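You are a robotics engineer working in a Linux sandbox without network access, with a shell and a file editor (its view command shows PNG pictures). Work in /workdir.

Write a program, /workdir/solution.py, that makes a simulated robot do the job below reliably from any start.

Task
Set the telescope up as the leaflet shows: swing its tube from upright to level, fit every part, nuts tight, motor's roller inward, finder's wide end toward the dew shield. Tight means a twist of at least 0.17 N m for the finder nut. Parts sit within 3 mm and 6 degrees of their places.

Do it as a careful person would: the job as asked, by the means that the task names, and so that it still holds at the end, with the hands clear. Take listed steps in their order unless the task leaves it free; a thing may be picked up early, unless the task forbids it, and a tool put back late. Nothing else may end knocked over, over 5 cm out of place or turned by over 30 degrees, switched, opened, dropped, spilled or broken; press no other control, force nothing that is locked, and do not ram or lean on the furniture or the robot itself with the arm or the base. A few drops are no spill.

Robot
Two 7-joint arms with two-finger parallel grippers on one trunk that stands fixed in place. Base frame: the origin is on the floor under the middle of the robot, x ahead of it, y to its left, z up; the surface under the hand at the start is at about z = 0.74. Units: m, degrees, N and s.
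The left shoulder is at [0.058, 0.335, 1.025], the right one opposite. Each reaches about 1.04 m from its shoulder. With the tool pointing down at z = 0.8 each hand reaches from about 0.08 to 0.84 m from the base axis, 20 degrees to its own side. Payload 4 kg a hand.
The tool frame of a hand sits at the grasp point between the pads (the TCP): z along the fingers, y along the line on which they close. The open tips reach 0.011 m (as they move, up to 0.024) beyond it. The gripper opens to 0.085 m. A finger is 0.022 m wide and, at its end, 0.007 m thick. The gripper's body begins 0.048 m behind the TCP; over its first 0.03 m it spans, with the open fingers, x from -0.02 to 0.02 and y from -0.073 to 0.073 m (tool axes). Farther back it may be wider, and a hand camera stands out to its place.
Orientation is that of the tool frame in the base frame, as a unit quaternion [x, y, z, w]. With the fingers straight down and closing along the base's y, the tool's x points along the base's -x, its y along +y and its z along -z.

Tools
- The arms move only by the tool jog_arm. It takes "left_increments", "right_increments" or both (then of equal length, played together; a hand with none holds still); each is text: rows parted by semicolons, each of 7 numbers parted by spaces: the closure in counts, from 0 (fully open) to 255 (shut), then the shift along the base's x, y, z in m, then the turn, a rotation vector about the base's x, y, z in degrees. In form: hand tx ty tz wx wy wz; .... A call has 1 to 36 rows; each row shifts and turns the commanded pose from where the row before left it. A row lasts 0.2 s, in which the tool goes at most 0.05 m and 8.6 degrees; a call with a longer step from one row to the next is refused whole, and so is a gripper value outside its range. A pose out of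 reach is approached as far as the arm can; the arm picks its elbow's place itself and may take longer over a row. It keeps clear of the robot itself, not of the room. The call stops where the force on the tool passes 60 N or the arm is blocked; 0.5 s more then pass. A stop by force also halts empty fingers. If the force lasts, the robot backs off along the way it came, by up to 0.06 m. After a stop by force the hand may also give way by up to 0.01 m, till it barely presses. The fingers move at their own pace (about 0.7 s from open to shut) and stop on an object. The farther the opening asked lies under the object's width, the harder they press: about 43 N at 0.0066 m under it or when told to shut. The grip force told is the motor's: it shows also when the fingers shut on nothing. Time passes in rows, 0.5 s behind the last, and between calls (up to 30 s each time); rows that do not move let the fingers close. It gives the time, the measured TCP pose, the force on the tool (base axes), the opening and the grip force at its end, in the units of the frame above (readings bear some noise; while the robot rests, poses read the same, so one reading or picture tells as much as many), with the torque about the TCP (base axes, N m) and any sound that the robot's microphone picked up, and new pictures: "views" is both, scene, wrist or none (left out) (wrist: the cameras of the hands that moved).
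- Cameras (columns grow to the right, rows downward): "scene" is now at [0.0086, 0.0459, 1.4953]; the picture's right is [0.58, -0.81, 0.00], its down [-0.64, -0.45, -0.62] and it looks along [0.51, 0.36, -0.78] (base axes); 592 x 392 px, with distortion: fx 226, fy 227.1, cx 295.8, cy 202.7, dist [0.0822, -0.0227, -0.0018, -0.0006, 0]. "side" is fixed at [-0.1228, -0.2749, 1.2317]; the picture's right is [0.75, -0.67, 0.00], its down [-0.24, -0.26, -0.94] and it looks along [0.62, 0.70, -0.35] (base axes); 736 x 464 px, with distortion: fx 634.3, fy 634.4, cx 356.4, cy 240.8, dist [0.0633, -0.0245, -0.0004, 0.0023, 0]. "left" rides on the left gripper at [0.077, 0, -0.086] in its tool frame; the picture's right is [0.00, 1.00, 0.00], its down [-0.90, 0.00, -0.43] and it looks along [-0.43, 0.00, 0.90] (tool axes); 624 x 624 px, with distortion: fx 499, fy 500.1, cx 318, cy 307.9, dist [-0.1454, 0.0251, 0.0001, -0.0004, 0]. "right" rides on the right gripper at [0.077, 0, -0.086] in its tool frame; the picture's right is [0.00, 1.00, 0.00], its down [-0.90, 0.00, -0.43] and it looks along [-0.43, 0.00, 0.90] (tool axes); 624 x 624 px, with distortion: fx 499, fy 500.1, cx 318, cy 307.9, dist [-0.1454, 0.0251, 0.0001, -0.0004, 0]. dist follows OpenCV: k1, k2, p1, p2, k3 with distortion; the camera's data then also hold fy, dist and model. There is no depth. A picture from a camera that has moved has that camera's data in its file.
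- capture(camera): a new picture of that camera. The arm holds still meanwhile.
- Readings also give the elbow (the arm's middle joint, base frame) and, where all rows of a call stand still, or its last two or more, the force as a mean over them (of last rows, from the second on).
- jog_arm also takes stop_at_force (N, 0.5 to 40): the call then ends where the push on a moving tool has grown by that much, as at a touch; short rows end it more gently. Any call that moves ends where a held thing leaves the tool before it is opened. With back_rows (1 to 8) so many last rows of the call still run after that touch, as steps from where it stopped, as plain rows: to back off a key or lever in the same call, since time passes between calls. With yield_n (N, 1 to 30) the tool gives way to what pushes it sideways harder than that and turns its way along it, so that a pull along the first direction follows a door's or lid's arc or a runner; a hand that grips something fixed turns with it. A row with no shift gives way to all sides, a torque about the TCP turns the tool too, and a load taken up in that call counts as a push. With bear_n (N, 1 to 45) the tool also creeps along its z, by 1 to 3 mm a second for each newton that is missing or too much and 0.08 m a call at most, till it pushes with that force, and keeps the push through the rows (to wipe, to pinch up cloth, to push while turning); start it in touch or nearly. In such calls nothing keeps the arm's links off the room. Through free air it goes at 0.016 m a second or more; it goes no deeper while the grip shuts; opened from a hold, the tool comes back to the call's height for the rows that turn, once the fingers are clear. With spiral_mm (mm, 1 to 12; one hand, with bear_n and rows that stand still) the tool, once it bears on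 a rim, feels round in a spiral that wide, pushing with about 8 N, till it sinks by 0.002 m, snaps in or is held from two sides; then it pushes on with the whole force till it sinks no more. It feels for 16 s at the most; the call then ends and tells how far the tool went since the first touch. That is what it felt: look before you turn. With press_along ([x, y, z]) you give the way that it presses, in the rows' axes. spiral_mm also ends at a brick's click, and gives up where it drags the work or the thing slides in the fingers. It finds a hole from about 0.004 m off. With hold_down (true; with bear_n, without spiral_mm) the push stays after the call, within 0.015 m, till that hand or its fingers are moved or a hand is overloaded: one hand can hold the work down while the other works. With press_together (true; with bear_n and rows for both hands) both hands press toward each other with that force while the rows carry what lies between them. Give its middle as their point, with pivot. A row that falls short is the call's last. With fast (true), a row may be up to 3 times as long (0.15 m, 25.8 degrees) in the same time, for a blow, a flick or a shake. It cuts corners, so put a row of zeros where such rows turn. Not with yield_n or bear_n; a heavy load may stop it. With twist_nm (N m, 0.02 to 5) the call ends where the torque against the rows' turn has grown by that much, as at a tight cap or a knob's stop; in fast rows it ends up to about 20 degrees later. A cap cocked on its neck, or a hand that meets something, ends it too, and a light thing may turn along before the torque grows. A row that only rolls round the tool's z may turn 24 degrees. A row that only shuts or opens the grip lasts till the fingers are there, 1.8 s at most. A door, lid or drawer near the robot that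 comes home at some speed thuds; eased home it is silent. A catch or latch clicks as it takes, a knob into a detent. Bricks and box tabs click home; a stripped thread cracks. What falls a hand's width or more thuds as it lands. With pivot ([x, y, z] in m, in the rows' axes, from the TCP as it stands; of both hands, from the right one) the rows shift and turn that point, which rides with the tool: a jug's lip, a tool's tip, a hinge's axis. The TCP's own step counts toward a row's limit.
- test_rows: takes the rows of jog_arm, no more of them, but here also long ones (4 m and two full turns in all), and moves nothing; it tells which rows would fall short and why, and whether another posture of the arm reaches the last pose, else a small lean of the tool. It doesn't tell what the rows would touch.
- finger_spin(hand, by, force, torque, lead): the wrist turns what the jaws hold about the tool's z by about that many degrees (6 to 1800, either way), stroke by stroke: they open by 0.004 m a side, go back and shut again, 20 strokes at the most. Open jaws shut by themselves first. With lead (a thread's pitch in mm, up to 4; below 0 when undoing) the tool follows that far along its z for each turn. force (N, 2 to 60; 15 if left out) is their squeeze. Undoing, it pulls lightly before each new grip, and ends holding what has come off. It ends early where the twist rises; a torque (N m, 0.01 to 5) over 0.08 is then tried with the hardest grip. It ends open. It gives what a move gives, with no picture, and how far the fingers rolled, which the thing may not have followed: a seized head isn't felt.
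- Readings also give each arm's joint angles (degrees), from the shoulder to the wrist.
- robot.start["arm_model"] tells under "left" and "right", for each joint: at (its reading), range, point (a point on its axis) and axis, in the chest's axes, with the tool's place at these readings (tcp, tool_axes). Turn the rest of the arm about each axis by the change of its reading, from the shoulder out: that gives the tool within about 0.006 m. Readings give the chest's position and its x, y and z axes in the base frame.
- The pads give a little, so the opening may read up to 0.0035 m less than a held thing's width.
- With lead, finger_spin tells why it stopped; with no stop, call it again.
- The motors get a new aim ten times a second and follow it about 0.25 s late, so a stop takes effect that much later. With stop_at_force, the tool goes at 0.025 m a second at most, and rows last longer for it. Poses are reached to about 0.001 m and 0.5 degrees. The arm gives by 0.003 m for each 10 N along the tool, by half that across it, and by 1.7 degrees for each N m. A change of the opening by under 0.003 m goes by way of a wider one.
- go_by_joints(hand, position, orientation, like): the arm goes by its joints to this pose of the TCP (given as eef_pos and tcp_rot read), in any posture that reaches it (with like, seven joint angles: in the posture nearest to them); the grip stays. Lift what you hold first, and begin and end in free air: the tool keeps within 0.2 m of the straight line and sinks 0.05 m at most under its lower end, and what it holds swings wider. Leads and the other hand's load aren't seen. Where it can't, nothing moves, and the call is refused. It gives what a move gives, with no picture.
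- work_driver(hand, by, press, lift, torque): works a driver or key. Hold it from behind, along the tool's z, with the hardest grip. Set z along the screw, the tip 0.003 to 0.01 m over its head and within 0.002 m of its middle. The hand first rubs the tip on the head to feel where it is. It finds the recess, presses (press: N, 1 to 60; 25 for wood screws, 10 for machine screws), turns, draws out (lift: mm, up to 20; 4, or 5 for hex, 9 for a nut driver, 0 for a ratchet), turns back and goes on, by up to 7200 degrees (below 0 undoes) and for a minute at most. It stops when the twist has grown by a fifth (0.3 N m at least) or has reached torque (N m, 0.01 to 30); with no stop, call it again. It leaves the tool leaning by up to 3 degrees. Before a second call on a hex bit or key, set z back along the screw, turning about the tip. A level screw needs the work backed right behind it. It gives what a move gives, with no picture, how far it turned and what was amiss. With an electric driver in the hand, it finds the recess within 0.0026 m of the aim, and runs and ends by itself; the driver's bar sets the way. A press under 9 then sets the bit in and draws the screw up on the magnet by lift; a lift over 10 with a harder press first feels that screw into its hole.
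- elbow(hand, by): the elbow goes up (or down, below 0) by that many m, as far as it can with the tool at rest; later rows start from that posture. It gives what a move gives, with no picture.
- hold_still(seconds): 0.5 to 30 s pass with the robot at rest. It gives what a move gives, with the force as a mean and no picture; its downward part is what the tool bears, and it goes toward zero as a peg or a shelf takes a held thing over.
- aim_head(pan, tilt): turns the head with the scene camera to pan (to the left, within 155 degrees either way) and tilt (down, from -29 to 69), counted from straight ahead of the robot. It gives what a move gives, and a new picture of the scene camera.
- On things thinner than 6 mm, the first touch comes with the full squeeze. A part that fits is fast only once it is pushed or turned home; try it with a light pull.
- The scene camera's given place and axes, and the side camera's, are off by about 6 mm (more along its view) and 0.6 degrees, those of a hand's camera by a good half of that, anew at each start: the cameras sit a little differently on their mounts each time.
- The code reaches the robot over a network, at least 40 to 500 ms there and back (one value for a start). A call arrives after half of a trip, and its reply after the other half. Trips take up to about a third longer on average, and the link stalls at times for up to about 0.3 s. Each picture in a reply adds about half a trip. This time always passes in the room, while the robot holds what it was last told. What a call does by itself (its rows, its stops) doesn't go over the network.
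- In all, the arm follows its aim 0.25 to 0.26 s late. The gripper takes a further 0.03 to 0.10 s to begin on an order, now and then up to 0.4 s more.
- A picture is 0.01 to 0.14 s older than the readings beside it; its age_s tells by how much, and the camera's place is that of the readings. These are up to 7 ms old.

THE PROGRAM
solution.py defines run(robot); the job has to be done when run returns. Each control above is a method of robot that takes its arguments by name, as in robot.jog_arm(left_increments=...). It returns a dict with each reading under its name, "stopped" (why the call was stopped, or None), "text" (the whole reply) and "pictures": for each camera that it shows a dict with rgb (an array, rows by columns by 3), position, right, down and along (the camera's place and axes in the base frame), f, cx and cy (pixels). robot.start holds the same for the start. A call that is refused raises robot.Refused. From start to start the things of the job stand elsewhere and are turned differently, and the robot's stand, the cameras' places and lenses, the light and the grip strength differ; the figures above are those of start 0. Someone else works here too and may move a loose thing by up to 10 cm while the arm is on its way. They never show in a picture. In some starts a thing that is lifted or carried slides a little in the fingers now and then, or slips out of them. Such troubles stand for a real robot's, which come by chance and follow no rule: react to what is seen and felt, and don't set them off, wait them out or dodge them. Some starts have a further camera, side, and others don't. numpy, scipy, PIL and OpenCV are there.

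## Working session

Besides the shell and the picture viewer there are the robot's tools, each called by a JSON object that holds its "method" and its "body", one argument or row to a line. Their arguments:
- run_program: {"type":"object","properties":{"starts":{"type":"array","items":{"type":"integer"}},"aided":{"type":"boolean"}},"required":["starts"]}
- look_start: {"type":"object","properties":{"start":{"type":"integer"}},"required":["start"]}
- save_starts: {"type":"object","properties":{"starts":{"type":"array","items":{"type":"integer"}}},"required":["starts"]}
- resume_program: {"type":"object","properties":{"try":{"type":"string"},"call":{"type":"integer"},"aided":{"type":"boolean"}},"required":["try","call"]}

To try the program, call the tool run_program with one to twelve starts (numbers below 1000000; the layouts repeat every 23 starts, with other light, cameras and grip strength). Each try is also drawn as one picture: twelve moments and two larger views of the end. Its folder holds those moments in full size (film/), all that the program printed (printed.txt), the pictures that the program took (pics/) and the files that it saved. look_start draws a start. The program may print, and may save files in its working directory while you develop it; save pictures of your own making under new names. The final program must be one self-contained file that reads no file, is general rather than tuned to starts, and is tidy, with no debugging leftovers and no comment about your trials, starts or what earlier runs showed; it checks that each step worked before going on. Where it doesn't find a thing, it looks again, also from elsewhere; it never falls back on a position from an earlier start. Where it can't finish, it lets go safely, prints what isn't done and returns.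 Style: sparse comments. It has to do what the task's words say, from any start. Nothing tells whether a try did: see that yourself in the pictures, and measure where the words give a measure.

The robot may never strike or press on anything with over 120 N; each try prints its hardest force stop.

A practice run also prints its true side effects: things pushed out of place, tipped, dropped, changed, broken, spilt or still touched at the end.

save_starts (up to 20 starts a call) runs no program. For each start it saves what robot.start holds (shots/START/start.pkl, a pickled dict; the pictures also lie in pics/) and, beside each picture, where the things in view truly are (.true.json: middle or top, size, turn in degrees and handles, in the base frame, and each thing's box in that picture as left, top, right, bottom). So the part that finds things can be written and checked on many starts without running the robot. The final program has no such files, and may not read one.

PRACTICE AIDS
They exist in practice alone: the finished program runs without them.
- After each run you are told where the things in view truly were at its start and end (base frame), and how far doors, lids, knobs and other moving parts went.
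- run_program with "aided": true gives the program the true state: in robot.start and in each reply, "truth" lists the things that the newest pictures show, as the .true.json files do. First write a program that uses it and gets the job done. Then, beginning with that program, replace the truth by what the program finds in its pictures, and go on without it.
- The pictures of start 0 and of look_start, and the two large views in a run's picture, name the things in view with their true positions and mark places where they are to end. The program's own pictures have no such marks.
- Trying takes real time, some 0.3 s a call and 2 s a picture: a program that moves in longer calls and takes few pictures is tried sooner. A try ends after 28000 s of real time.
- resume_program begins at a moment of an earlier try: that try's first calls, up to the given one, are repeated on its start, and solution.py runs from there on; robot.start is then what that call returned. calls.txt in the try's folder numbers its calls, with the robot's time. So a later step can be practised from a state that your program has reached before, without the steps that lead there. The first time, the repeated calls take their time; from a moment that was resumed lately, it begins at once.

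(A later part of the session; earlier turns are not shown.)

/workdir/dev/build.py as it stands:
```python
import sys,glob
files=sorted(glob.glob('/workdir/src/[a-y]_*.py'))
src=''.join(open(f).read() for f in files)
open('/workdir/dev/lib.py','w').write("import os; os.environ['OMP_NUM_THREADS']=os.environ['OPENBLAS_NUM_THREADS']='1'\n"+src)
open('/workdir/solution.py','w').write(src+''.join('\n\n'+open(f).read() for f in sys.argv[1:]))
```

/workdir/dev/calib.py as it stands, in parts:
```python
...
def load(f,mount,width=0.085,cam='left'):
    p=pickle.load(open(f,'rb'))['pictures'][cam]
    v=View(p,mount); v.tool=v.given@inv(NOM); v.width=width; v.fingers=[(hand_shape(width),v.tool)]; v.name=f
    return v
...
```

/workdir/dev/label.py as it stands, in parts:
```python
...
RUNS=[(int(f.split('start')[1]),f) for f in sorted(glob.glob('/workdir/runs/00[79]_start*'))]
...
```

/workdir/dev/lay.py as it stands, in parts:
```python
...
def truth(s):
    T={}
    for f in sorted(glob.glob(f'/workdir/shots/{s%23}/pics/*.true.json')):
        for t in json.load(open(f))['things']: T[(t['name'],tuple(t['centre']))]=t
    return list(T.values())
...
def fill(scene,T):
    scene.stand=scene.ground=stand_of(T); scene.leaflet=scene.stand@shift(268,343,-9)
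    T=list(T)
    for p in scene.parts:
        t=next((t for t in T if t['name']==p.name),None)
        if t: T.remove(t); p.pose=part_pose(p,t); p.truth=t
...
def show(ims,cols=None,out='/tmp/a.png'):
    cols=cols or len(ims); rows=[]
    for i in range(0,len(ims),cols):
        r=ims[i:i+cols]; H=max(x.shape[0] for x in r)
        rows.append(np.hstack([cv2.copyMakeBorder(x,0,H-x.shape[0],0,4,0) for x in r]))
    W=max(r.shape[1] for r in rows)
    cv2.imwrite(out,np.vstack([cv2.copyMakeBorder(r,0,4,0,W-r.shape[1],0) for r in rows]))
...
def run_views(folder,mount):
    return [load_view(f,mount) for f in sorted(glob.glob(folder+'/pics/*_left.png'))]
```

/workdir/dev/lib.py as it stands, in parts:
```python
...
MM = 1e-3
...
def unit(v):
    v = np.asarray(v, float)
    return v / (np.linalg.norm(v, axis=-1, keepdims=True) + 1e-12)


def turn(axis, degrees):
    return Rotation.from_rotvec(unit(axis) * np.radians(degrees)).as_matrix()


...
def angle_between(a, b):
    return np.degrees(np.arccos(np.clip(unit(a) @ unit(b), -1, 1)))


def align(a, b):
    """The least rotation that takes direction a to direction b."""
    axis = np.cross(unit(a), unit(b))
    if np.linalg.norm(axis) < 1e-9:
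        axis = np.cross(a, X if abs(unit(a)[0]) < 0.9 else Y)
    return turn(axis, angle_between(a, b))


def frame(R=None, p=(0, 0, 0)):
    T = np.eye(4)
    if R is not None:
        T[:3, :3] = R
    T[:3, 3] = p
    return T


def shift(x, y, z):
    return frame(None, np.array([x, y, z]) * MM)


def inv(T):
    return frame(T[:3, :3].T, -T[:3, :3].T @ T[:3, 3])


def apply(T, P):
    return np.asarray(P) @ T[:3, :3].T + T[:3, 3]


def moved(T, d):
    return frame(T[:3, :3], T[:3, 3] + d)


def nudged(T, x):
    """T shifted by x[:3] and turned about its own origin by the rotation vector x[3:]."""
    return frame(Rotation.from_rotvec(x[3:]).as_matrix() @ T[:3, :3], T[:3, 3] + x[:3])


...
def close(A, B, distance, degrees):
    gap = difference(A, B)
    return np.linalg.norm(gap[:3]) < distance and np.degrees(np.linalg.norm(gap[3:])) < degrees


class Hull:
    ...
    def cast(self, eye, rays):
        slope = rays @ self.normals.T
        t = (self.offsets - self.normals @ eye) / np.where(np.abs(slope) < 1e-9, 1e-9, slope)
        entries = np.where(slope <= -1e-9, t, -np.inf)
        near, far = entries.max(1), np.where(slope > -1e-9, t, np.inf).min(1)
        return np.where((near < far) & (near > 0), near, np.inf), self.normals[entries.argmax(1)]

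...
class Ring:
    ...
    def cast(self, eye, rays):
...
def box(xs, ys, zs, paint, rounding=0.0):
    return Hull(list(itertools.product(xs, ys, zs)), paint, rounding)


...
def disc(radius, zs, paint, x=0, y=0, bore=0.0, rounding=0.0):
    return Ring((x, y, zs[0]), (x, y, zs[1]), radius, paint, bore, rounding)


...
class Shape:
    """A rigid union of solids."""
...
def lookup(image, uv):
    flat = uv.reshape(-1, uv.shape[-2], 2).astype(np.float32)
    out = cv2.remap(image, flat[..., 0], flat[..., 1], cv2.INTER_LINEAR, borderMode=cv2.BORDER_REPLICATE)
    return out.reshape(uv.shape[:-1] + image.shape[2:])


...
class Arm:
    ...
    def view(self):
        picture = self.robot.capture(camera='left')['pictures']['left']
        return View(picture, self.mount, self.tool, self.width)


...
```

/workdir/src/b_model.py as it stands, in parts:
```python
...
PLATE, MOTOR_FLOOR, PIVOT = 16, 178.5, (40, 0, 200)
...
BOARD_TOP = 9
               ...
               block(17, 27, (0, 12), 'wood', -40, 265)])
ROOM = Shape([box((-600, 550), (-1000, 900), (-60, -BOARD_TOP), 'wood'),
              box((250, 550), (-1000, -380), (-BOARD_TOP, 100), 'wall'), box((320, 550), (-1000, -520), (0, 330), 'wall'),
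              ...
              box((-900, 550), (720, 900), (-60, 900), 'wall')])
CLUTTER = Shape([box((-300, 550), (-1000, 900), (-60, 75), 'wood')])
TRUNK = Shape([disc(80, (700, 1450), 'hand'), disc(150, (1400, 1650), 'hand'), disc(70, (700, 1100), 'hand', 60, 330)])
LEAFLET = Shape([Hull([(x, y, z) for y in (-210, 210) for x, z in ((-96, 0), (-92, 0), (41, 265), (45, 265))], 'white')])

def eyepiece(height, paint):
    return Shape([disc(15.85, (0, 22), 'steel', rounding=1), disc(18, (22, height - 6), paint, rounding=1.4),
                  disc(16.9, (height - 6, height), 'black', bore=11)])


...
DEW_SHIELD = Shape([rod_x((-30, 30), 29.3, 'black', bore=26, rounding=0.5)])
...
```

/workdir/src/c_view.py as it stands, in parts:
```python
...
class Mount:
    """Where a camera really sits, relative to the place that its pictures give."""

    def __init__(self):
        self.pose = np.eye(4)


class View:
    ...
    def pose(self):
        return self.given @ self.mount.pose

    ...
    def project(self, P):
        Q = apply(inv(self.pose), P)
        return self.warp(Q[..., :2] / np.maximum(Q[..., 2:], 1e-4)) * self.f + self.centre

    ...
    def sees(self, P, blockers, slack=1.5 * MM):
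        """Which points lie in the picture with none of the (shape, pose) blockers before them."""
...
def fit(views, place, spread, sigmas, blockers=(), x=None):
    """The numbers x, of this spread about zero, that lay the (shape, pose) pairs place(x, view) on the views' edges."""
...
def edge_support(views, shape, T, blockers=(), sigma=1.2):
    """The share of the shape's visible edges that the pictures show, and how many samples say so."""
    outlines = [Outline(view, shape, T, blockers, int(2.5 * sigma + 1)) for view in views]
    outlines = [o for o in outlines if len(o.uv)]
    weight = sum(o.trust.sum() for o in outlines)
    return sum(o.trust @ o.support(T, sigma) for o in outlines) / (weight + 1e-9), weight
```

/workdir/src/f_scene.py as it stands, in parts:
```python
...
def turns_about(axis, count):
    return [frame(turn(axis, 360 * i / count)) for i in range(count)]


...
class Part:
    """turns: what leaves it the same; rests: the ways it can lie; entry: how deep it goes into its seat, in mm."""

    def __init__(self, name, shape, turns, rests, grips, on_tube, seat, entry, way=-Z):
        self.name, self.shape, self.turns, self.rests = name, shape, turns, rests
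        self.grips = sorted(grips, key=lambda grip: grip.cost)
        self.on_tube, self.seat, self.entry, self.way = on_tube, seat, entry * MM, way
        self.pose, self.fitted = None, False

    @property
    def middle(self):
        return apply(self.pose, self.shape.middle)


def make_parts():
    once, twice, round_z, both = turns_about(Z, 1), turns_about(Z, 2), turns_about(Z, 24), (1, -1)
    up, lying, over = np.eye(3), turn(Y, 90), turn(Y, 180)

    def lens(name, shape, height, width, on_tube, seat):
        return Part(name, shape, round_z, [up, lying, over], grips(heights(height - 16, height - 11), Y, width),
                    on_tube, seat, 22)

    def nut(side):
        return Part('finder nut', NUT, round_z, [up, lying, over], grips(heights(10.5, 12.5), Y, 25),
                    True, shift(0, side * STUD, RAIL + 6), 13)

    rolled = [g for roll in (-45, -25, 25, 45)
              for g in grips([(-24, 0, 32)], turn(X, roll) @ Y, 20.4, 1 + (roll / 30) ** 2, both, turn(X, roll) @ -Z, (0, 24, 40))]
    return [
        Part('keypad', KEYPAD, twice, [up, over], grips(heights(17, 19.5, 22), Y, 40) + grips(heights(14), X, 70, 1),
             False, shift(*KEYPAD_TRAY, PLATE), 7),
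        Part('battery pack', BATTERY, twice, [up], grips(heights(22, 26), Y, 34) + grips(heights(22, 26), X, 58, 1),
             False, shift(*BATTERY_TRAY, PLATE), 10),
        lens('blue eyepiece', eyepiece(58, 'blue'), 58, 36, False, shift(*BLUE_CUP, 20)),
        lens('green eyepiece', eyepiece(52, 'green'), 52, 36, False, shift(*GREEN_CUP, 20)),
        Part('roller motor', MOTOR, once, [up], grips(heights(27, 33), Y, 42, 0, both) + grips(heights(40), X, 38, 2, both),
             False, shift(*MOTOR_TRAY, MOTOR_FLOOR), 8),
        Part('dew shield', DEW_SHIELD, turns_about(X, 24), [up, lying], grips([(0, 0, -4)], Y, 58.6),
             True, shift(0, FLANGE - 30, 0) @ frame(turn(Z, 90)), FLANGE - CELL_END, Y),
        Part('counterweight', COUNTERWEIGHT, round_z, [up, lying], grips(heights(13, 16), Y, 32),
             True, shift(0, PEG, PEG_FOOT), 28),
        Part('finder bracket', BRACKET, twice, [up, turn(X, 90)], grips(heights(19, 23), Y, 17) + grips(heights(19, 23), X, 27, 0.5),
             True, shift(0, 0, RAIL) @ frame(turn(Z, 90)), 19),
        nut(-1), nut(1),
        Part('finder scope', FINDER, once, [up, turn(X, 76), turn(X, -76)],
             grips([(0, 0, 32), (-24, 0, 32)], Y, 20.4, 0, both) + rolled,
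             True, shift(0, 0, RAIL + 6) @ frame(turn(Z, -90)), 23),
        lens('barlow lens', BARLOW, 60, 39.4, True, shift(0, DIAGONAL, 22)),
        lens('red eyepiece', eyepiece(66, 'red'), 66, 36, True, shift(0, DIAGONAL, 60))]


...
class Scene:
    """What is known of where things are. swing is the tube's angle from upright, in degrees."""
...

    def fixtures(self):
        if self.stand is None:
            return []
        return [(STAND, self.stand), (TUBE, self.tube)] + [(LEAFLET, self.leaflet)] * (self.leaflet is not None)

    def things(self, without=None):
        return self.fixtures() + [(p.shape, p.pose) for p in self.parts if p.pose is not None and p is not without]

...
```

View /tmp/a.png

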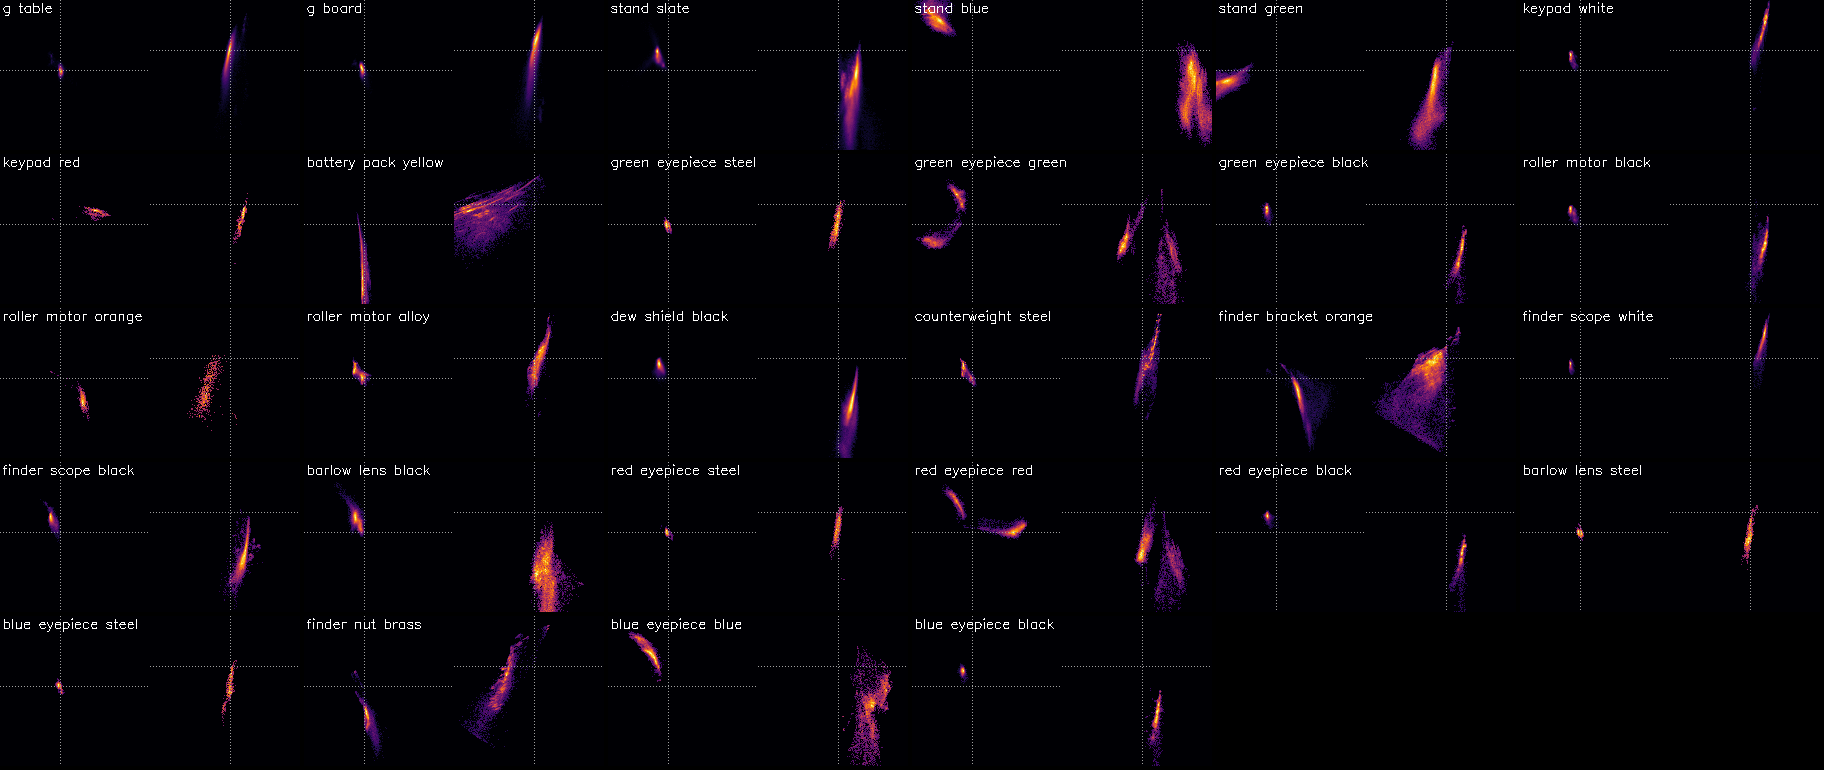

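```bash
cd /workdir && python3 - <<'EOF'
s=open('/workdir/src/b_model.py').read()
s=s.replace("""disc(16.9, (height - 6, height), 'black', bore=11)])""","""disc(16.9, (height - 6, height), 'black', bore=11), disc(11, (height - 7, height - 5.8), 'glass')])""")
s=s.replace("'alloy'","'steel'").replace("(41, 265), (45, 265))], 'white')","(41, 265), (45, 265))], 'paper')")
open('/workdir/src/b_model.py','w').write(s)
EOF
python3 dev/build.py; cd dev; cat > gmm.py <<'EOF'
import pickle,numpy as np
pix=pickle.load(open('/workdir/dev/pix.pkl','rb'))
rng=np.random.default_rng(0); F={}
def feat(rgb,W):
    q=np.log((rgb/W+0.08)/1.08); l=q.mean(1)
    return np.c_[l,q[:,0]-q[:,1],q[:,2]-q[:,1]-0.16*l]
ref={}
for s,i,d in pix: ref.setdefault(s,[]).append(np.median(np.vstack([d[k] for k in (('g','board'),('g','table')) if k in d])[:,:3],0))
for s,i,d in pix:
    W=np.median(ref[s],0)
    for (n,p),a in d.items():
        f=feat(a[:,:3],W)
        if n=='g': p='wood'
        elif n in('h','tube') and p!='white': continue
        elif n=='stand' and p!='slate': continue
        elif p in('steel','alloy'): p='steel'; f=f[a[:,3]>0.9]
        elif 'eyepiece' in n and p!='black': 
            F.setdefault('glass',[]).append(f[a[:,3]>0.9]); f=f[a[:,3]<0.5]
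        elif n=='tube': continue
        F.setdefault(p,[]).append(f)
F={k:np.vstack(v) for k,v in F.items()}
def em(f,K):
    f=f[rng.choice(len(f),min(len(f),20000),replace=False)]
    c=f-f.mean(0); u=np.linalg.svd(c/[3,1,1],full_matrices=False)[2][0]; o=np.argsort((c/[3,1,1])@u)
    mu=np.array([np.median(f[i],0) for i in np.array_split(o,K)]); sd=np.tile(f.std(0),(K,1))
    for it in range(60):
        d=(((f[:,None]-mu)/sd)**2).sum(2); p=(1+d/6)**-4.5/sd.prod(1); r=p/p.sum(1,keepdims=True); w=r*9/(6+d)
        mu=(w[...,None]*f[:,None]).sum(0)/w.sum(0)[:,None]; sd=np.sqrt((w[...,None]*(f[:,None]-mu)**2).sum(0)/r.sum(0)[:,None])
    return mu,sd
w=F['wood']; print(np.polyfit(w[:,0],w[:,2],1),np.polyfit(w[:,0],w[:,1],1))
for k,K in dict(wood=2,slate=2,black=2,white=1,steel=2,brass=3,orange=2,yellow=2,red=1,green=1,blue=1,glass=1).items():
    mu,sd=em(F[k],K)
    print(f"    '{k}': ["+', '.join('('+', '.join(f'{v:.2f}' for v in (*m,*s))+')' for m,s in zip(mu,sd))+'],',len(F[k]))
EOF
python3 gmm.py
```

```text
[0.04470543 0.00295738] [-0.06029033 -0.01549213]
    'wood': [(0.17, -0.04, 0.02, 0.15, 0.02, 0.03), (-0.13, 0.01, -0.02, 0.20, 0.02, 0.02)], 462000
    'slate': [(-0.98, -0.17, 0.36, 0.30, 0.03, 0.07), (-0.51, -0.20, 0.43, 0.17, 0.01, 0.03)], 500304
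    'black': [(-0.86, -0.16, 0.40, 0.17, 0.02, 0.03), (-1.21, -0.11, 0.34, 0.29, 0.03, 0.07)], 150236
    'white': [(0.47, -0.18, 0.21, 0.18, 0.01, 0.03)], 55116
    'steel': [(0.37, -0.18, 0.21, 0.21, 0.02, 0.02), (-0.01, -0.18, 0.13, 0.15, 0.03, 0.04)], 13464
    'brass': [(-0.74, 0.11, -0.76, 0.18, 0.06, 0.12), (-0.45, 0.08, -0.59, 0.09, 0.01, 0.05), (-0.06, 0.03, -0.53, 0.15, 0.02, 0.06)], 11772
    'orange': [(-0.12, 0.43, -0.25, 0.12, 0.03, 0.10), (-0.54, 0.50, -0.43, 0.32, 0.08, 0.21)], 39598
    'yellow': [(-0.40, 0.01, -1.14, 0.24, 0.04, 0.41), (-0.09, -0.03, -1.12, 0.13, 0.01, 0.30)], 27173
    'red': [(-0.72, 0.84, 0.10, 0.19, 0.12, 0.06)], 7404
    'green': [(-0.81, -0.74, -0.26, 0.13, 0.11, 0.05)], 3228
    'blue': [(-0.57, -0.41, 0.87, 0.21, 0.11, 0.13)], 3442
    'glass': [(-1.10, -0.26, 0.73, 0.34, 0.07, 0.12)], 8715
```

```bash
cd /workdir/dev && sed -i 's/q\[:,0\]-q\[:,1\],q\[:,2\]-q\[:,1\]-0.16\*l/q[:,0]-q[:,1]+0.05*l,q[:,2]-q[:,1]-0.2*l/; s/(\*m,\*s)/(*m,*np.maximum(s*1.25,[0.22,0.035,0.04]))/; s/wood=2/wood=1/; s/brass=3/brass=2/; s/yellow=2/yellow=1/' gmm.py && python3 gmm.py
```

```text
[0.00470543 0.00295738] [-0.01029033 -0.01549213]
    'wood': [(-0.01, -0.01, -0.00, 0.29, 0.04, 0.04)], 462000
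    'slate': [(-0.97, -0.22, 0.41, 0.39, 0.04, 0.10), (-0.51, -0.23, 0.45, 0.22, 0.04, 0.04)], 500304
    'black': [(-0.87, -0.20, 0.43, 0.22, 0.04, 0.04), (-1.20, -0.17, 0.39, 0.39, 0.04, 0.09)], 150236
    'white': [(0.46, -0.16, 0.20, 0.23, 0.04, 0.04)], 55116
    'steel': [(0.34, -0.16, 0.20, 0.28, 0.04, 0.04), (-0.01, -0.18, 0.13, 0.22, 0.04, 0.04)], 13464
    'brass': [(-0.65, 0.07, -0.68, 0.27, 0.06, 0.15), (-0.10, 0.03, -0.53, 0.23, 0.04, 0.06)], 11772
    'orange': [(-0.14, 0.42, -0.24, 0.22, 0.04, 0.12), (-0.53, 0.47, -0.43, 0.43, 0.09, 0.27)], 39598
    'yellow': [(-0.17, -0.03, -1.10, 0.27, 0.04, 0.44)], 27173
    'red': [(-0.72, 0.80, 0.13, 0.24, 0.16, 0.07)], 7404
    'green': [(-0.81, -0.78, -0.23, 0.22, 0.14, 0.06)], 3228
    'blue': [(-0.57, -0.44, 0.89, 0.27, 0.13, 0.16)], 3442
    'glass': [(-1.11, -0.31, 0.77, 0.44, 0.08, 0.16)], 8715
```

```bash
cd /workdir && cat > src/h_find.py <<'EOF'


# ---------------------------------------------------------------- finding things by paint and outline

# Relative to the wood: lightness, redness and blueness, then their spreads.
PAINTS = {
    'wood': [(0, -0.01, 0, 0.29, 0.04, 0.04), (-0.7, -0.02, 0.03, 0.35, 0.05, 0.07)],
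    'slate': [(-0.97, -0.22, 0.41, 0.39, 0.04, 0.1), (-0.51, -0.23, 0.45, 0.22, 0.04, 0.04)],
    'black': [(-0.8, -0.2, 0.43, 0.25, 0.04, 0.05), (-1.25, -0.17, 0.39, 0.39, 0.05, 0.11)],
    'white': [(0.46, -0.16, 0.2, 0.25, 0.04, 0.05), (0, -0.14, 0.2, 0.25, 0.04, 0.07)],
    'paper': [(0.2, -0.15, 0.2, 0.35, 0.04, 0.07), (-0.5, -0.17, 0.33, 0.4, 0.05, 0.1)],
    'steel': [(0.34, -0.16, 0.2, 0.28, 0.04, 0.05), (-0.1, -0.18, 0.15, 0.28, 0.04, 0.06)],
    'brass': [(-0.65, 0.07, -0.68, 0.27, 0.06, 0.15), (-0.1, 0.03, -0.53, 0.25, 0.04, 0.09), (0.5, -0.1, -0.2, 0.2, 0.06, 0.2)],
    'orange': [(-0.1, 0.4, -0.24, 0.25, 0.07, 0.12), (-0.53, 0.47, -0.43, 0.43, 0.09, 0.27)],
    'yellow': [(-0.17, -0.03, -1.1, 0.3, 0.05, 0.4)],
    'red': [(-0.6, 0.8, 0.13, 0.3, 0.2, 0.09)],
    'green': [(-0.7, -0.75, -0.2, 0.35, 0.2, 0.09)],
    'blue': [(-0.5, -0.46, 0.92, 0.35, 0.15, 0.18)],
    'glass': [(-1.11, -0.31, 0.77, 0.44, 0.08, 0.16)]}
LAYERS = [*PAINTS, 'foreign', 'none']


def likelihoods(view):
    """At half size, how well each paint explains each pixel. The camera's colours are judged by the wood."""
    rgb = cv2.resize(view.rgb, None, fx=0.5, fy=0.5, interpolation=cv2.INTER_AREA).astype(np.float32) + 0.5
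    red, blue = rgb[..., 0] / rgb[..., 1], rgb[..., 2] / rgb[..., 1]
    wooden = (red > 1.03) & (red < 1.5) & (blue > 0.48) & (blue < 0.88) & (red > 1.3 * blue) & (rgb[..., 1] > 40)
    if wooden.mean() > 0.3 or not view.mount.woods:
        view.mount.woods.append(np.median(rgb[wooden | ~wooden.any()], 0))
    q = np.log((rgb / np.median(view.mount.woods, 0) + 0.08) / 1.08).transpose(2, 0, 1)
    light = q.mean(0)
    features = light, q[0] - q[1] + 0.05 * light, q[2] - q[1] - 0.2 * light
    return np.array([sum((1 + sum(((f - m) / s) ** 2 for f, m, s in zip(features, c, c[3:])) / 6) ** -4.5 / np.prod(c[3:]).item()
                         for c in clusters) / len(clusters) for clusters in PAINTS.values()], np.float32)


class Look:
    """A view with, per paint, how much better it explains each pixel than the things known to be there (-1 to 1)."""

    def __init__(self, view, things):
        self.view, self.things = view, things
        like = likelihoods(view)
        height, width = like.shape[1:]
        uv = np.stack(np.meshgrid(np.arange(2, view.size[0], 6), np.arange(2, view.size[1], 6)), -1)
        rays = view.rays(uv.reshape(-1, 2))
        nearest, expected = np.full(len(rays), np.inf), np.full(len(rays), 'wood', 'U8')
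        for shape, T in things + view.fingers:
            depth, index, _ = shape.cast(T, view.eye, rays)
            expected, nearest = np.where(depth < nearest, shape.paints[index], expected), np.minimum(depth, nearest)
        known, hidden = like[0], np.zeros((height, width), bool)
        for paint in set(expected) - {'wood', 'hole'}:
            mask = cv2.dilate((expected == paint).reshape(uv.shape[:2]).astype(np.uint8), np.ones((3, 3)))
            mask = cv2.resize(mask, (width, height), interpolation=cv2.INTER_NEAREST) > 0
            if paint in ('paper', 'hand', 'wall'):
                hidden |= mask
            else:
                known = np.maximum(known, like[LAYERS.index(paint)] * mask)
        self.layers = np.concatenate([np.clip(np.log((like + 0.1) / (known + 1)) / 2.5, -1, 1),
                                      [-1 / (1 + known / 3), 0 * known]]) * ~hidden
        self.layers[:, [0, -1]] = self.layers[:, :, [0, -1]] = 0

    def read(self, layers, uv):
        u, v = np.clip((uv / 2 + 0.25).astype(int), 0, np.array(self.layers.shape[:0:-1]) - 1).T
        return self.layers[layers, v.T, u.T]

    def shows(self, point, reach):
        around = point + 0.6 * min(reach, 0.04) * np.array([0 * Z, X, -X, Y, -Y])
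        return self.view.sees(around, self.things).mean() > 0.7

    def match(self, shape, T, offsets):
        """For the shape at T plus each offset: the area that agrees in paint, and the area compared."""
        eye, middle, n = self.view.eye, apply(T, shape.middle), 28
        step = 2.3 * shape.reach / n
        grid = (np.indices((n, n)).reshape(2, -1).T - (n - 1) / 2) * step @ align(Z, middle - eye)[:, :2].T + middle
        rays = unit(grid - eye)
        _, index, normal = shape.cast(T, eye, rays)
        paints = shape.paints[index]
        mirrors = (paints == 'steel') & (rays[:, 2] - 2 * (rays * normal).sum(1) * normal[:, 2] < 0.15)
        rim = (cv2.dilate((index >= 0).reshape(n, n).astype(np.uint8), np.ones((5, 5))).ravel() > 0) & (index < 0)
        own = (index >= 0) & ~mirrors & (paints != 'hole')
        layers = np.array([LAYERS.index(p) if p in LAYERS else LAYERS.index('foreign') for p in shape.paints])[index]
        moves = self.view.project(middle + offsets) - self.view.project(middle)
        values = self.read(layers[own | rim], self.view.project(grid[own | rim]) + moves[:, None])
        return values @ np.where(own, 1, 0.5)[own | rim] * step ** 2, own.sum() * step ** 2


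def paint_peaks(looks, paint, points, size, count):
    """The places, among a grid of points 5 mm apart, where the looks show most of a paint."""
    total, weight = np.zeros(points.shape[:2]), np.full(points.shape[:2], 0.2)
    for look in looks:
        seen = look.view.sees(points[::3, ::3].reshape(-1, 3), look.things).reshape(points[::3, ::3].shape[:2])
        seen = np.kron(seen, np.ones((3, 3)))[:len(points), :points.shape[1]]
        total += seen * np.maximum(look.read(LAYERS.index(paint), look.view.project(points)), 0)
        weight += seen
    amount = cv2.GaussianBlur(total / weight, (0, 0), size / (5 * MM))
    peaks = (amount == cv2.dilate(amount, np.ones((7, 7)))) & (amount > max(0.03, 0.15 * amount.max()))
    return points[peaks][np.argsort(-amount[peaks])[:count]]


def level_grid(xs, ys, z):
    return np.stack([*np.meshgrid(np.arange(*xs, 5), np.arange(*ys, 5)), ], -1) @ np.eye(2, 3) * MM + z * MM * Z


def best_matches(looks, shape, poses, step=4 * MM):
    """(agreeing area, its share, pose) for each pose at its best shift on the level, the best first."""
    offsets = (np.indices((11, 11)).reshape(2, -1).T - 5) * step @ np.eye(2, 3)
    found = []
    for T in poses:
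        agreeing, compared = (sum(column) / len(looks) for column in zip(*[look.match(shape, T, offsets) for look in looks]))
        found.append((agreeing.max(), agreeing.max() / (compared + 1e-9), moved(T, offsets[agreeing.argmax()])))
    return sorted(found, key=lambda f: -f[0])


def nearest_looks(looks, point, reach, count=4):
    looks = [look for look in looks if look.shows(point, reach)]
    return sorted(looks, key=lambda look: np.linalg.norm(look.view.eye - point))[:count]


def paint_share(looks, shape, T):
    agreeing, compared = (sum(column) for column in zip(*[look.match(shape, T, np.zeros((1, 3))) for look in looks]))
    return agreeing[0] / (compared + 1e-9)


def refined(views, shape, T, spread, sigmas, blockers):
    """The pose T fitted to the views' edges, free to shift and turn about its middle by about the spread."""
    centre = frame(None, shape.middle)
    place = lambda x, view: [(shape, nudged(T @ centre, x) @ inv(centre))]
    return place(fit(views, place, spread, sigmas, blockers), None)[0][1]


class Sighting:
    """A pose of a shape, with how well paint and edges bear it out."""

    def __init__(self, looks, shape, pose):
        self.pose = pose
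        self.paint = paint_share(looks, shape, pose)
        self.edges = edge_support([look.view for look in looks], shape, pose, looks[0].things)[0]
        self.score = self.paint + self.edges


def resting_poses(scene, part, point):
    """The ways in which the part may lie with its middle over the point."""
    shape, poses = part.shape, []
    downhill = scene.slope_near(point, shape.reach)
    for rest in part.rests:
        period = 360 / sum(angle_between(rest @ T[:3, :3] @ rest.T @ Z, Z) < 1 for T in part.turns)
        yaws = np.arange(0, period, np.clip(0.55 / shape.reach, 10, 24)) if period > 20 else [0]
        for yaw in yaws:
            poses.append(scene.laid(shape, turn(Z, yaw) @ rest, point))
    for lean in (18, 36, 52) if downhill is not None and shape.reach < 0.025 else ():
        poses.append(scene.laid(shape, turn(np.cross(Z, downhill), lean), point))
    return poses


def settled(scene, part, looks, T):
    """A sighting of the part from a rough pose on the table."""
    shape, views = part.shape, [look.view for look in looks]
    middle = apply(T, shape.middle)
    T = scene.laid(shape, T[:3, :3], middle)
    height, lean = (4 * MM, 0.2) if scene.slope_near(middle, shape.reach) is not None else (1.5 * MM, 0.015)
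    lean = max(lean, 0.15 * (T[2, 2] < 0.95))
    pixel = min(np.linalg.norm(view.eye - middle) / view.f[0] for view in views)
    sigmas = np.geomspace(max(3 * MM / pixel, 3), 1, 5)
    return Sighting(looks, shape, refined(views, shape, T, [6 * MM, 6 * MM, height, lean, lean, 0.2], sigmas, looks[0].things))


def sightings(scene, part, looks):
    """Where the looks may show the part, the likeliest first."""
    shape = part.shape
    points = apply(scene.ground, level_grid((-260, 330), (-570, 590), 1.3 * shape.middle[2] / MM + 30 * (shape is DEW_SHIELD)))
    rough = []
    for peak in paint_peaks(looks, part.paint, points, shape.reach / 2.5, 5):
        near = nearest_looks(looks, peak, shape.reach)
        if near:
            matches = best_matches(near[:3], shape, resting_poses(scene, part, peak))
            unlike = [m for m in matches if not part.same_pose(m[2], matches[0][2], 1, 40)]
            rough += [(area, T, near) for area, share, T in matches[:1] + unlike[:1] if share > 0.12]
    rough.sort(key=lambda r: -r[0])
    return sorted((settled(scene, part, near, T) for _, T, near in rough[:6]), key=lambda s: -s.score)
EOF
python3 - <<'EOF'
s=open('/workdir/src/c_view.py').read()
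s=s.replace('''    """Where a camera really sits, relative to the place that its pictures give."""

    def __init__(self):
        self.pose = np.eye(4)
''','''    """Where a camera really sits, relative to the place that its pictures give, and how it shows the wood."""

    def __init__(self):
        self.pose, self.woods = np.eye(4), []
''')
open('/workdir/src/c_view.py','w').write(s)
s=open('/workdir/src/f_scene.py').read()
s=s.replace('''        self.pose, self.fitted = None, False
''','''        self.paint = next(paint for paint in ('black', 'white', 'steel')[:0] + TELLING if paint in shape.paints) if 0 else paint
        self.pose, self.fitted = None, False
''') if 0 else s
s=s.replace("def __init__(self, name, shape, turns,","def __init__(self, name, shape, paint, turns,").replace("self.name, self.shape, self.turns, self.rests = name, shape, turns, rests","self.name, self.shape, self.paint, self.turns, self.rests = name, shape, paint, turns, rests")
s=s.replace("Part(name, shape, round_z","Part(name, shape, shape.paints[1], round_z").replace("NUT, round_z","NUT, 'brass', round_z").replace("KEYPAD, twice","KEYPAD, 'white', twice").replace("BATTERY, twice","BATTERY, 'yellow', twice").replace("MOTOR, once","MOTOR, 'black', once").replace("DEW_SHIELD, turns","DEW_SHIELD, 'black', turns").replace("COUNTERWEIGHT, round_z","COUNTERWEIGHT, 'steel', round_z").replace("BRACKET, twice","BRACKET, 'orange', twice").replace("FINDER, once","FINDER, 'white', once")
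s=s.replace('''        return apply(self.pose, self.shape.middle)
''','''        return apply(self.pose, self.shape.middle)

    def same_pose(self, A, B, distance, degrees):
        centre = frame(None, self.shape.middle)
        return any(close(A @ T @ centre, B @ centre, distance, degrees) for T in self.turns)
''')
s=s.replace('''    def fixtures(self):''','''    def floor(self, P):
        """The height of the table, the board or the stand's plate under the points."""
        board, plate = np.abs(apply(inv(self.ground @ shift(-45, 0, 0)), P)), np.abs(apply(inv(self.stand), P))
        return self.ground[2, 3] + MM * (BOARD_TOP * ((board[:, 0] < 0.16) & (board[:, 1] < 0.36)) - BOARD_TOP
                                         + PLATE * ((plate[:, 0] < 0.09) & (plate[:, 1] < 0.16)))

    def slope_near(self, point, reach):
        """The way down over an edge within this reach of the point, or None."""
        ways = np.array([T[:3, 0] for T in turns_about(Z, 16)])
        heights = self.floor(point + (reach + 4 * MM) * ways)
        return unit((heights.mean() - heights) @ ways) if np.ptp(heights) > MM else None

    def laid(self, shape, R, point):
        """The shape turned by R and let down with its middle over the point."""
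        T = frame(R, point - R @ shape.middle)
        P = apply(T, shape.points)
        sunk = self.floor(P) - P[:, 2]
        lift = min(sunk.max(), np.percentile(sunk[P[:, 2] < P[:, 2].min() + 3 * MM], 50) + 4 * MM)
        return moved(T, lift * Z)

    def fixtures(self):''')
open('/workdir/src/f_scene.py','w').write(s)
EOF
python3 dev/build.py; cat > dev/t_find.py <<'EOF'
import sys,time
from lay import *
from label import RUNS
cal=pickle.load(open('cal.pkl','rb'))
sel=[int(a) for a in sys.argv[1:]]
for s,f in RUNS:
    if sel and s not in sel: continue
    m=Mount(); m.pose=cal[s][0]; V=run_views(f,m)[1:]; tr=Scene(); fill(tr,truth(s))
    sc=Scene(); sc.stand=sc.ground=cal[s][1]; sc.leaflet=tr.leaflet
    t=time.time(); L=[Look(v,sc.things()+[(ROOM_THINGS,sc.ground)]) for v in V]; print('start',s,round(time.time()-t,1))
    for p,q in zip(sc.parts,tr.parts):
        t=time.time(); S=sightings(sc,p,L)
        out=[]
        for x in S[:4]:
            mid=apply(x.pose,p.shape.middle)
            q=min((q for q in tr.parts if q.name==p.name),key=lambda q:np.linalg.norm(q.middle-mid))
            d=np.linalg.norm(mid-q.middle)*1000; tilt=angle_between(x.pose[:3,2],Z)
            ok=p.same_pose(x.pose,q.pose,1,12) or q.truth['tilt']>10
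            out.append(f'[{x.paint:.2f} {x.edges:.2f} d{d:.0f} t{tilt:.0f}{"" if ok else " ROT"}]')
        print(f'  {p.name[:14]:14} t{q.truth["tilt"]}',*out,round(time.time()-t,1))
EOF
python3 - <<'EOF'
s=open('/workdir/src/b_model.py').read()
a=s.index("ROOM = Shape"); b=s.index("CLUTTER = Shape")
s=s[:a]+'''ROOM_THINGS = Shape([box((260, 550), (-1000, -385), (-BOARD_TOP, 90), 'wall'), box((320, 550), (-1000, -520), (0, 330), 'wall')])
ROOM = Shape([box((-600, 550), (-1000, 900), (-60, -BOARD_TOP), 'wood'), box((500, 550), (-1000, 900), (0, 900), 'wall'),
              box((290, 550), (-1000, 900), (580, 900), 'wall'), box((-900, 550), (720, 900), (-60, 900), 'wall')]
             + ROOM_THINGS.solids)
'''+s[b:]
open('/workdir/src/b_model.py','w').write(s)
EOF
python3 dev/build.py; cd dev; python3 t_find.py 0 8
```

```text
start 0 0.3
  keypad         t0 [0.88 0.84 d0 t0] [0.77 0.86 d1 t179 ROT] [0.83 0.32 d410 t164 ROT] [0.80 0.34 d421 t161 ROT] 1.2
  battery pack   t0 [0.92 0.84 d1 t1] [0.58 0.25 d4 t10 ROT] 0.5
  blue eyepiece  t0 [0.73 0.73 d2 t1] 0.6
  green eyepiece t0 [0.71 0.69 d1 t0] 0.5
  roller motor   t0 [0.76 0.68 d1 t1] [0.62 0.64 d13 t0 ROT] [0.49 0.28 d697 t0 ROT] [0.43 0.26 d703 t0 ROT] 1.1
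  dew shield     t90 [0.83 0.78 d1 t0] [0.83 0.78 d1 t0] [0.77 0.27 d715 t0] [0.74 0.27 d714 t0] 1.2
  counterweight  t0 [0.80 0.49 d857 t79 ROT] [0.88 0.17 d858 t0] [0.79 0.21 d501 t0] [0.64 0.33 d443 t0] 0.8
  finder bracket t0 [0.67 0.75 d0 t0] [0.30 0.40 d4 t105 ROT] 1.0
  finder nut     t90 [0.82 0.78 d3 t13 ROT] [0.81 0.72 d4 t168 ROT] [0.77 0.73 d1 t88] [0.47 0.58 d5 t96] 1.3
  finder nut     t90 [0.82 0.78 d3 t13 ROT] [0.81 0.72 d4 t168 ROT] [0.77 0.73 d1 t88] [0.47 0.58 d5 t96] 1.2
  finder scope   t0 [0.35 0.27 d916 t78 ROT] [0.36 0.16 d925 t78 ROT] [0.18 0.19 d405 t0 ROT] [0.20 0.12 d408 t75 ROT] 1.9
  barlow lens    t0 [0.65 0.36 d298 t79 ROT] [0.69 0.30 d400 t87 ROT] [0.66 0.29 d310 t92 ROT] [0.71 0.20 d403 t87 ROT] 1.1
  red eyepiece   t0 [0.53 0.76 d1 t0] 0.9
start 8 0.3
  keypad         t0 [0.77 0.86 d1 t1] [0.70 0.78 d0 t177 ROT] [0.80 0.36 d329 t168 ROT] [0.68 0.35 d541 t174 ROT] 1.3
  battery pack   t0 [0.93 0.79 d0 t2] [0.56 0.36 d7 t8 ROT] 0.5
  blue eyepiece  t90 [0.82 0.75 d1 t89] [0.24 0.64 d334 t0] [0.22 0.51 d15 t89] 0.7
  green eyepiece t90 [0.78 0.65 d1 t89] 0.2
  roller motor   t0 [0.34 0.40 d834 t0 ROT] [0.36 0.27 d714 t0 ROT] [0.24 0.37 d828 t0 ROT] [0.26 0.30 d511 t1 ROT] 1.1
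  dew shield     t90 [0.81 0.75 d1 t0] [0.81 0.75 d1 t0] [0.79 0.36 d666 t0] [0.81 0.19 d669 t0] 1.3
  counterweight  t0 [0.67 0.29 d503 t0] [0.55 0.39 d407 t0] [0.84 0.08 d847 t0] [0.82 0.08 d850 t89 ROT] 0.6
  finder bracket t0 [0.75 0.72 d1 t0] [0.33 0.40 d4 t93 ROT] 0.8
  finder nut     t18 [0.77 0.80 d1 t17] [0.73 0.83 d1 t2] [0.75 0.75 d5 t175 ROT] [0.75 0.69 d5 t172] 1.2
  finder nut     t18 [0.77 0.80 d1 t17] [0.73 0.83 d1 t2] [0.75 0.75 d5 t175 ROT] [0.75 0.69 d5 t172] 1.1
  finder scope   t0 [0.33 0.28 d897 t76 ROT] [0.19 0.27 d393 t71 ROT] [0.20 0.19 d402 t0 ROT] [0.14 0.18 d898 t77 ROT] 1.9
  barlow lens    t0 [0.60 0.58 d124 t105 ROT] [0.56 0.37 d596 t90 ROT] [0.73 0.16 d633 t0] [0.54 0.29 d127 t95 ROT] 1.1
  red eyepiece   t0 [0.61 0.72 d2 t1] 0.8
```

```bash
cd /workdir/dev && rm -f /tmp/a.png && cat > /tmp/t3.py <<'EOF'
import sys; sys.path.insert(0,'/workdir/dev')
from lay import *
from label import RUNS
cal=pickle.load(open('cal.pkl','rb')); ims=[]
for s in (0,8):
    f=dict(RUNS)[s]; m=Mount(); m.pose=cal[s][0]; V=run_views(f,m)[1:]; tr=Scene(); fill(tr,truth(s))
    sc=Scene(); sc.stand=sc.ground=cal[s][1]; sc.leaflet=tr.leaflet
    L=[Look(v,sc.things()+[(ROOM_THINGS,sc.ground)]) for v in V]
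    P=apply(sc.ground,level_grid((-320,400),(-600,650),15))
    rgb=np.zeros(P.shape); w=np.zeros(P.shape[:2])+1e-3
    maps={k:np.zeros(P.shape[:2]) for k in ('black','white','steel','brass')}
    for l in L:
        seen=l.view.sees(P.reshape(-1,3),l.things).reshape(w.shape); uv=l.view.project(P)
        rgb+=seen[...,None]*lookup(l.view.rgb,uv); w+=seen
        for k in maps: maps[k]+=seen*np.maximum(l.read(LAYERS.index(k),uv),0)
    up=lambda a:cv2.resize(a[::-1].astype('uint8'),None,fx=2.4,fy=2.4)
    ims+=[up((rgb/w[...,None])[...,::-1])]+[up(np.dstack([a/(w+.2)*255]*3)) for a in maps.values()]
show(ims,5)
EOF
python3 /tmp/t3.py
```

```text
(no output)
```

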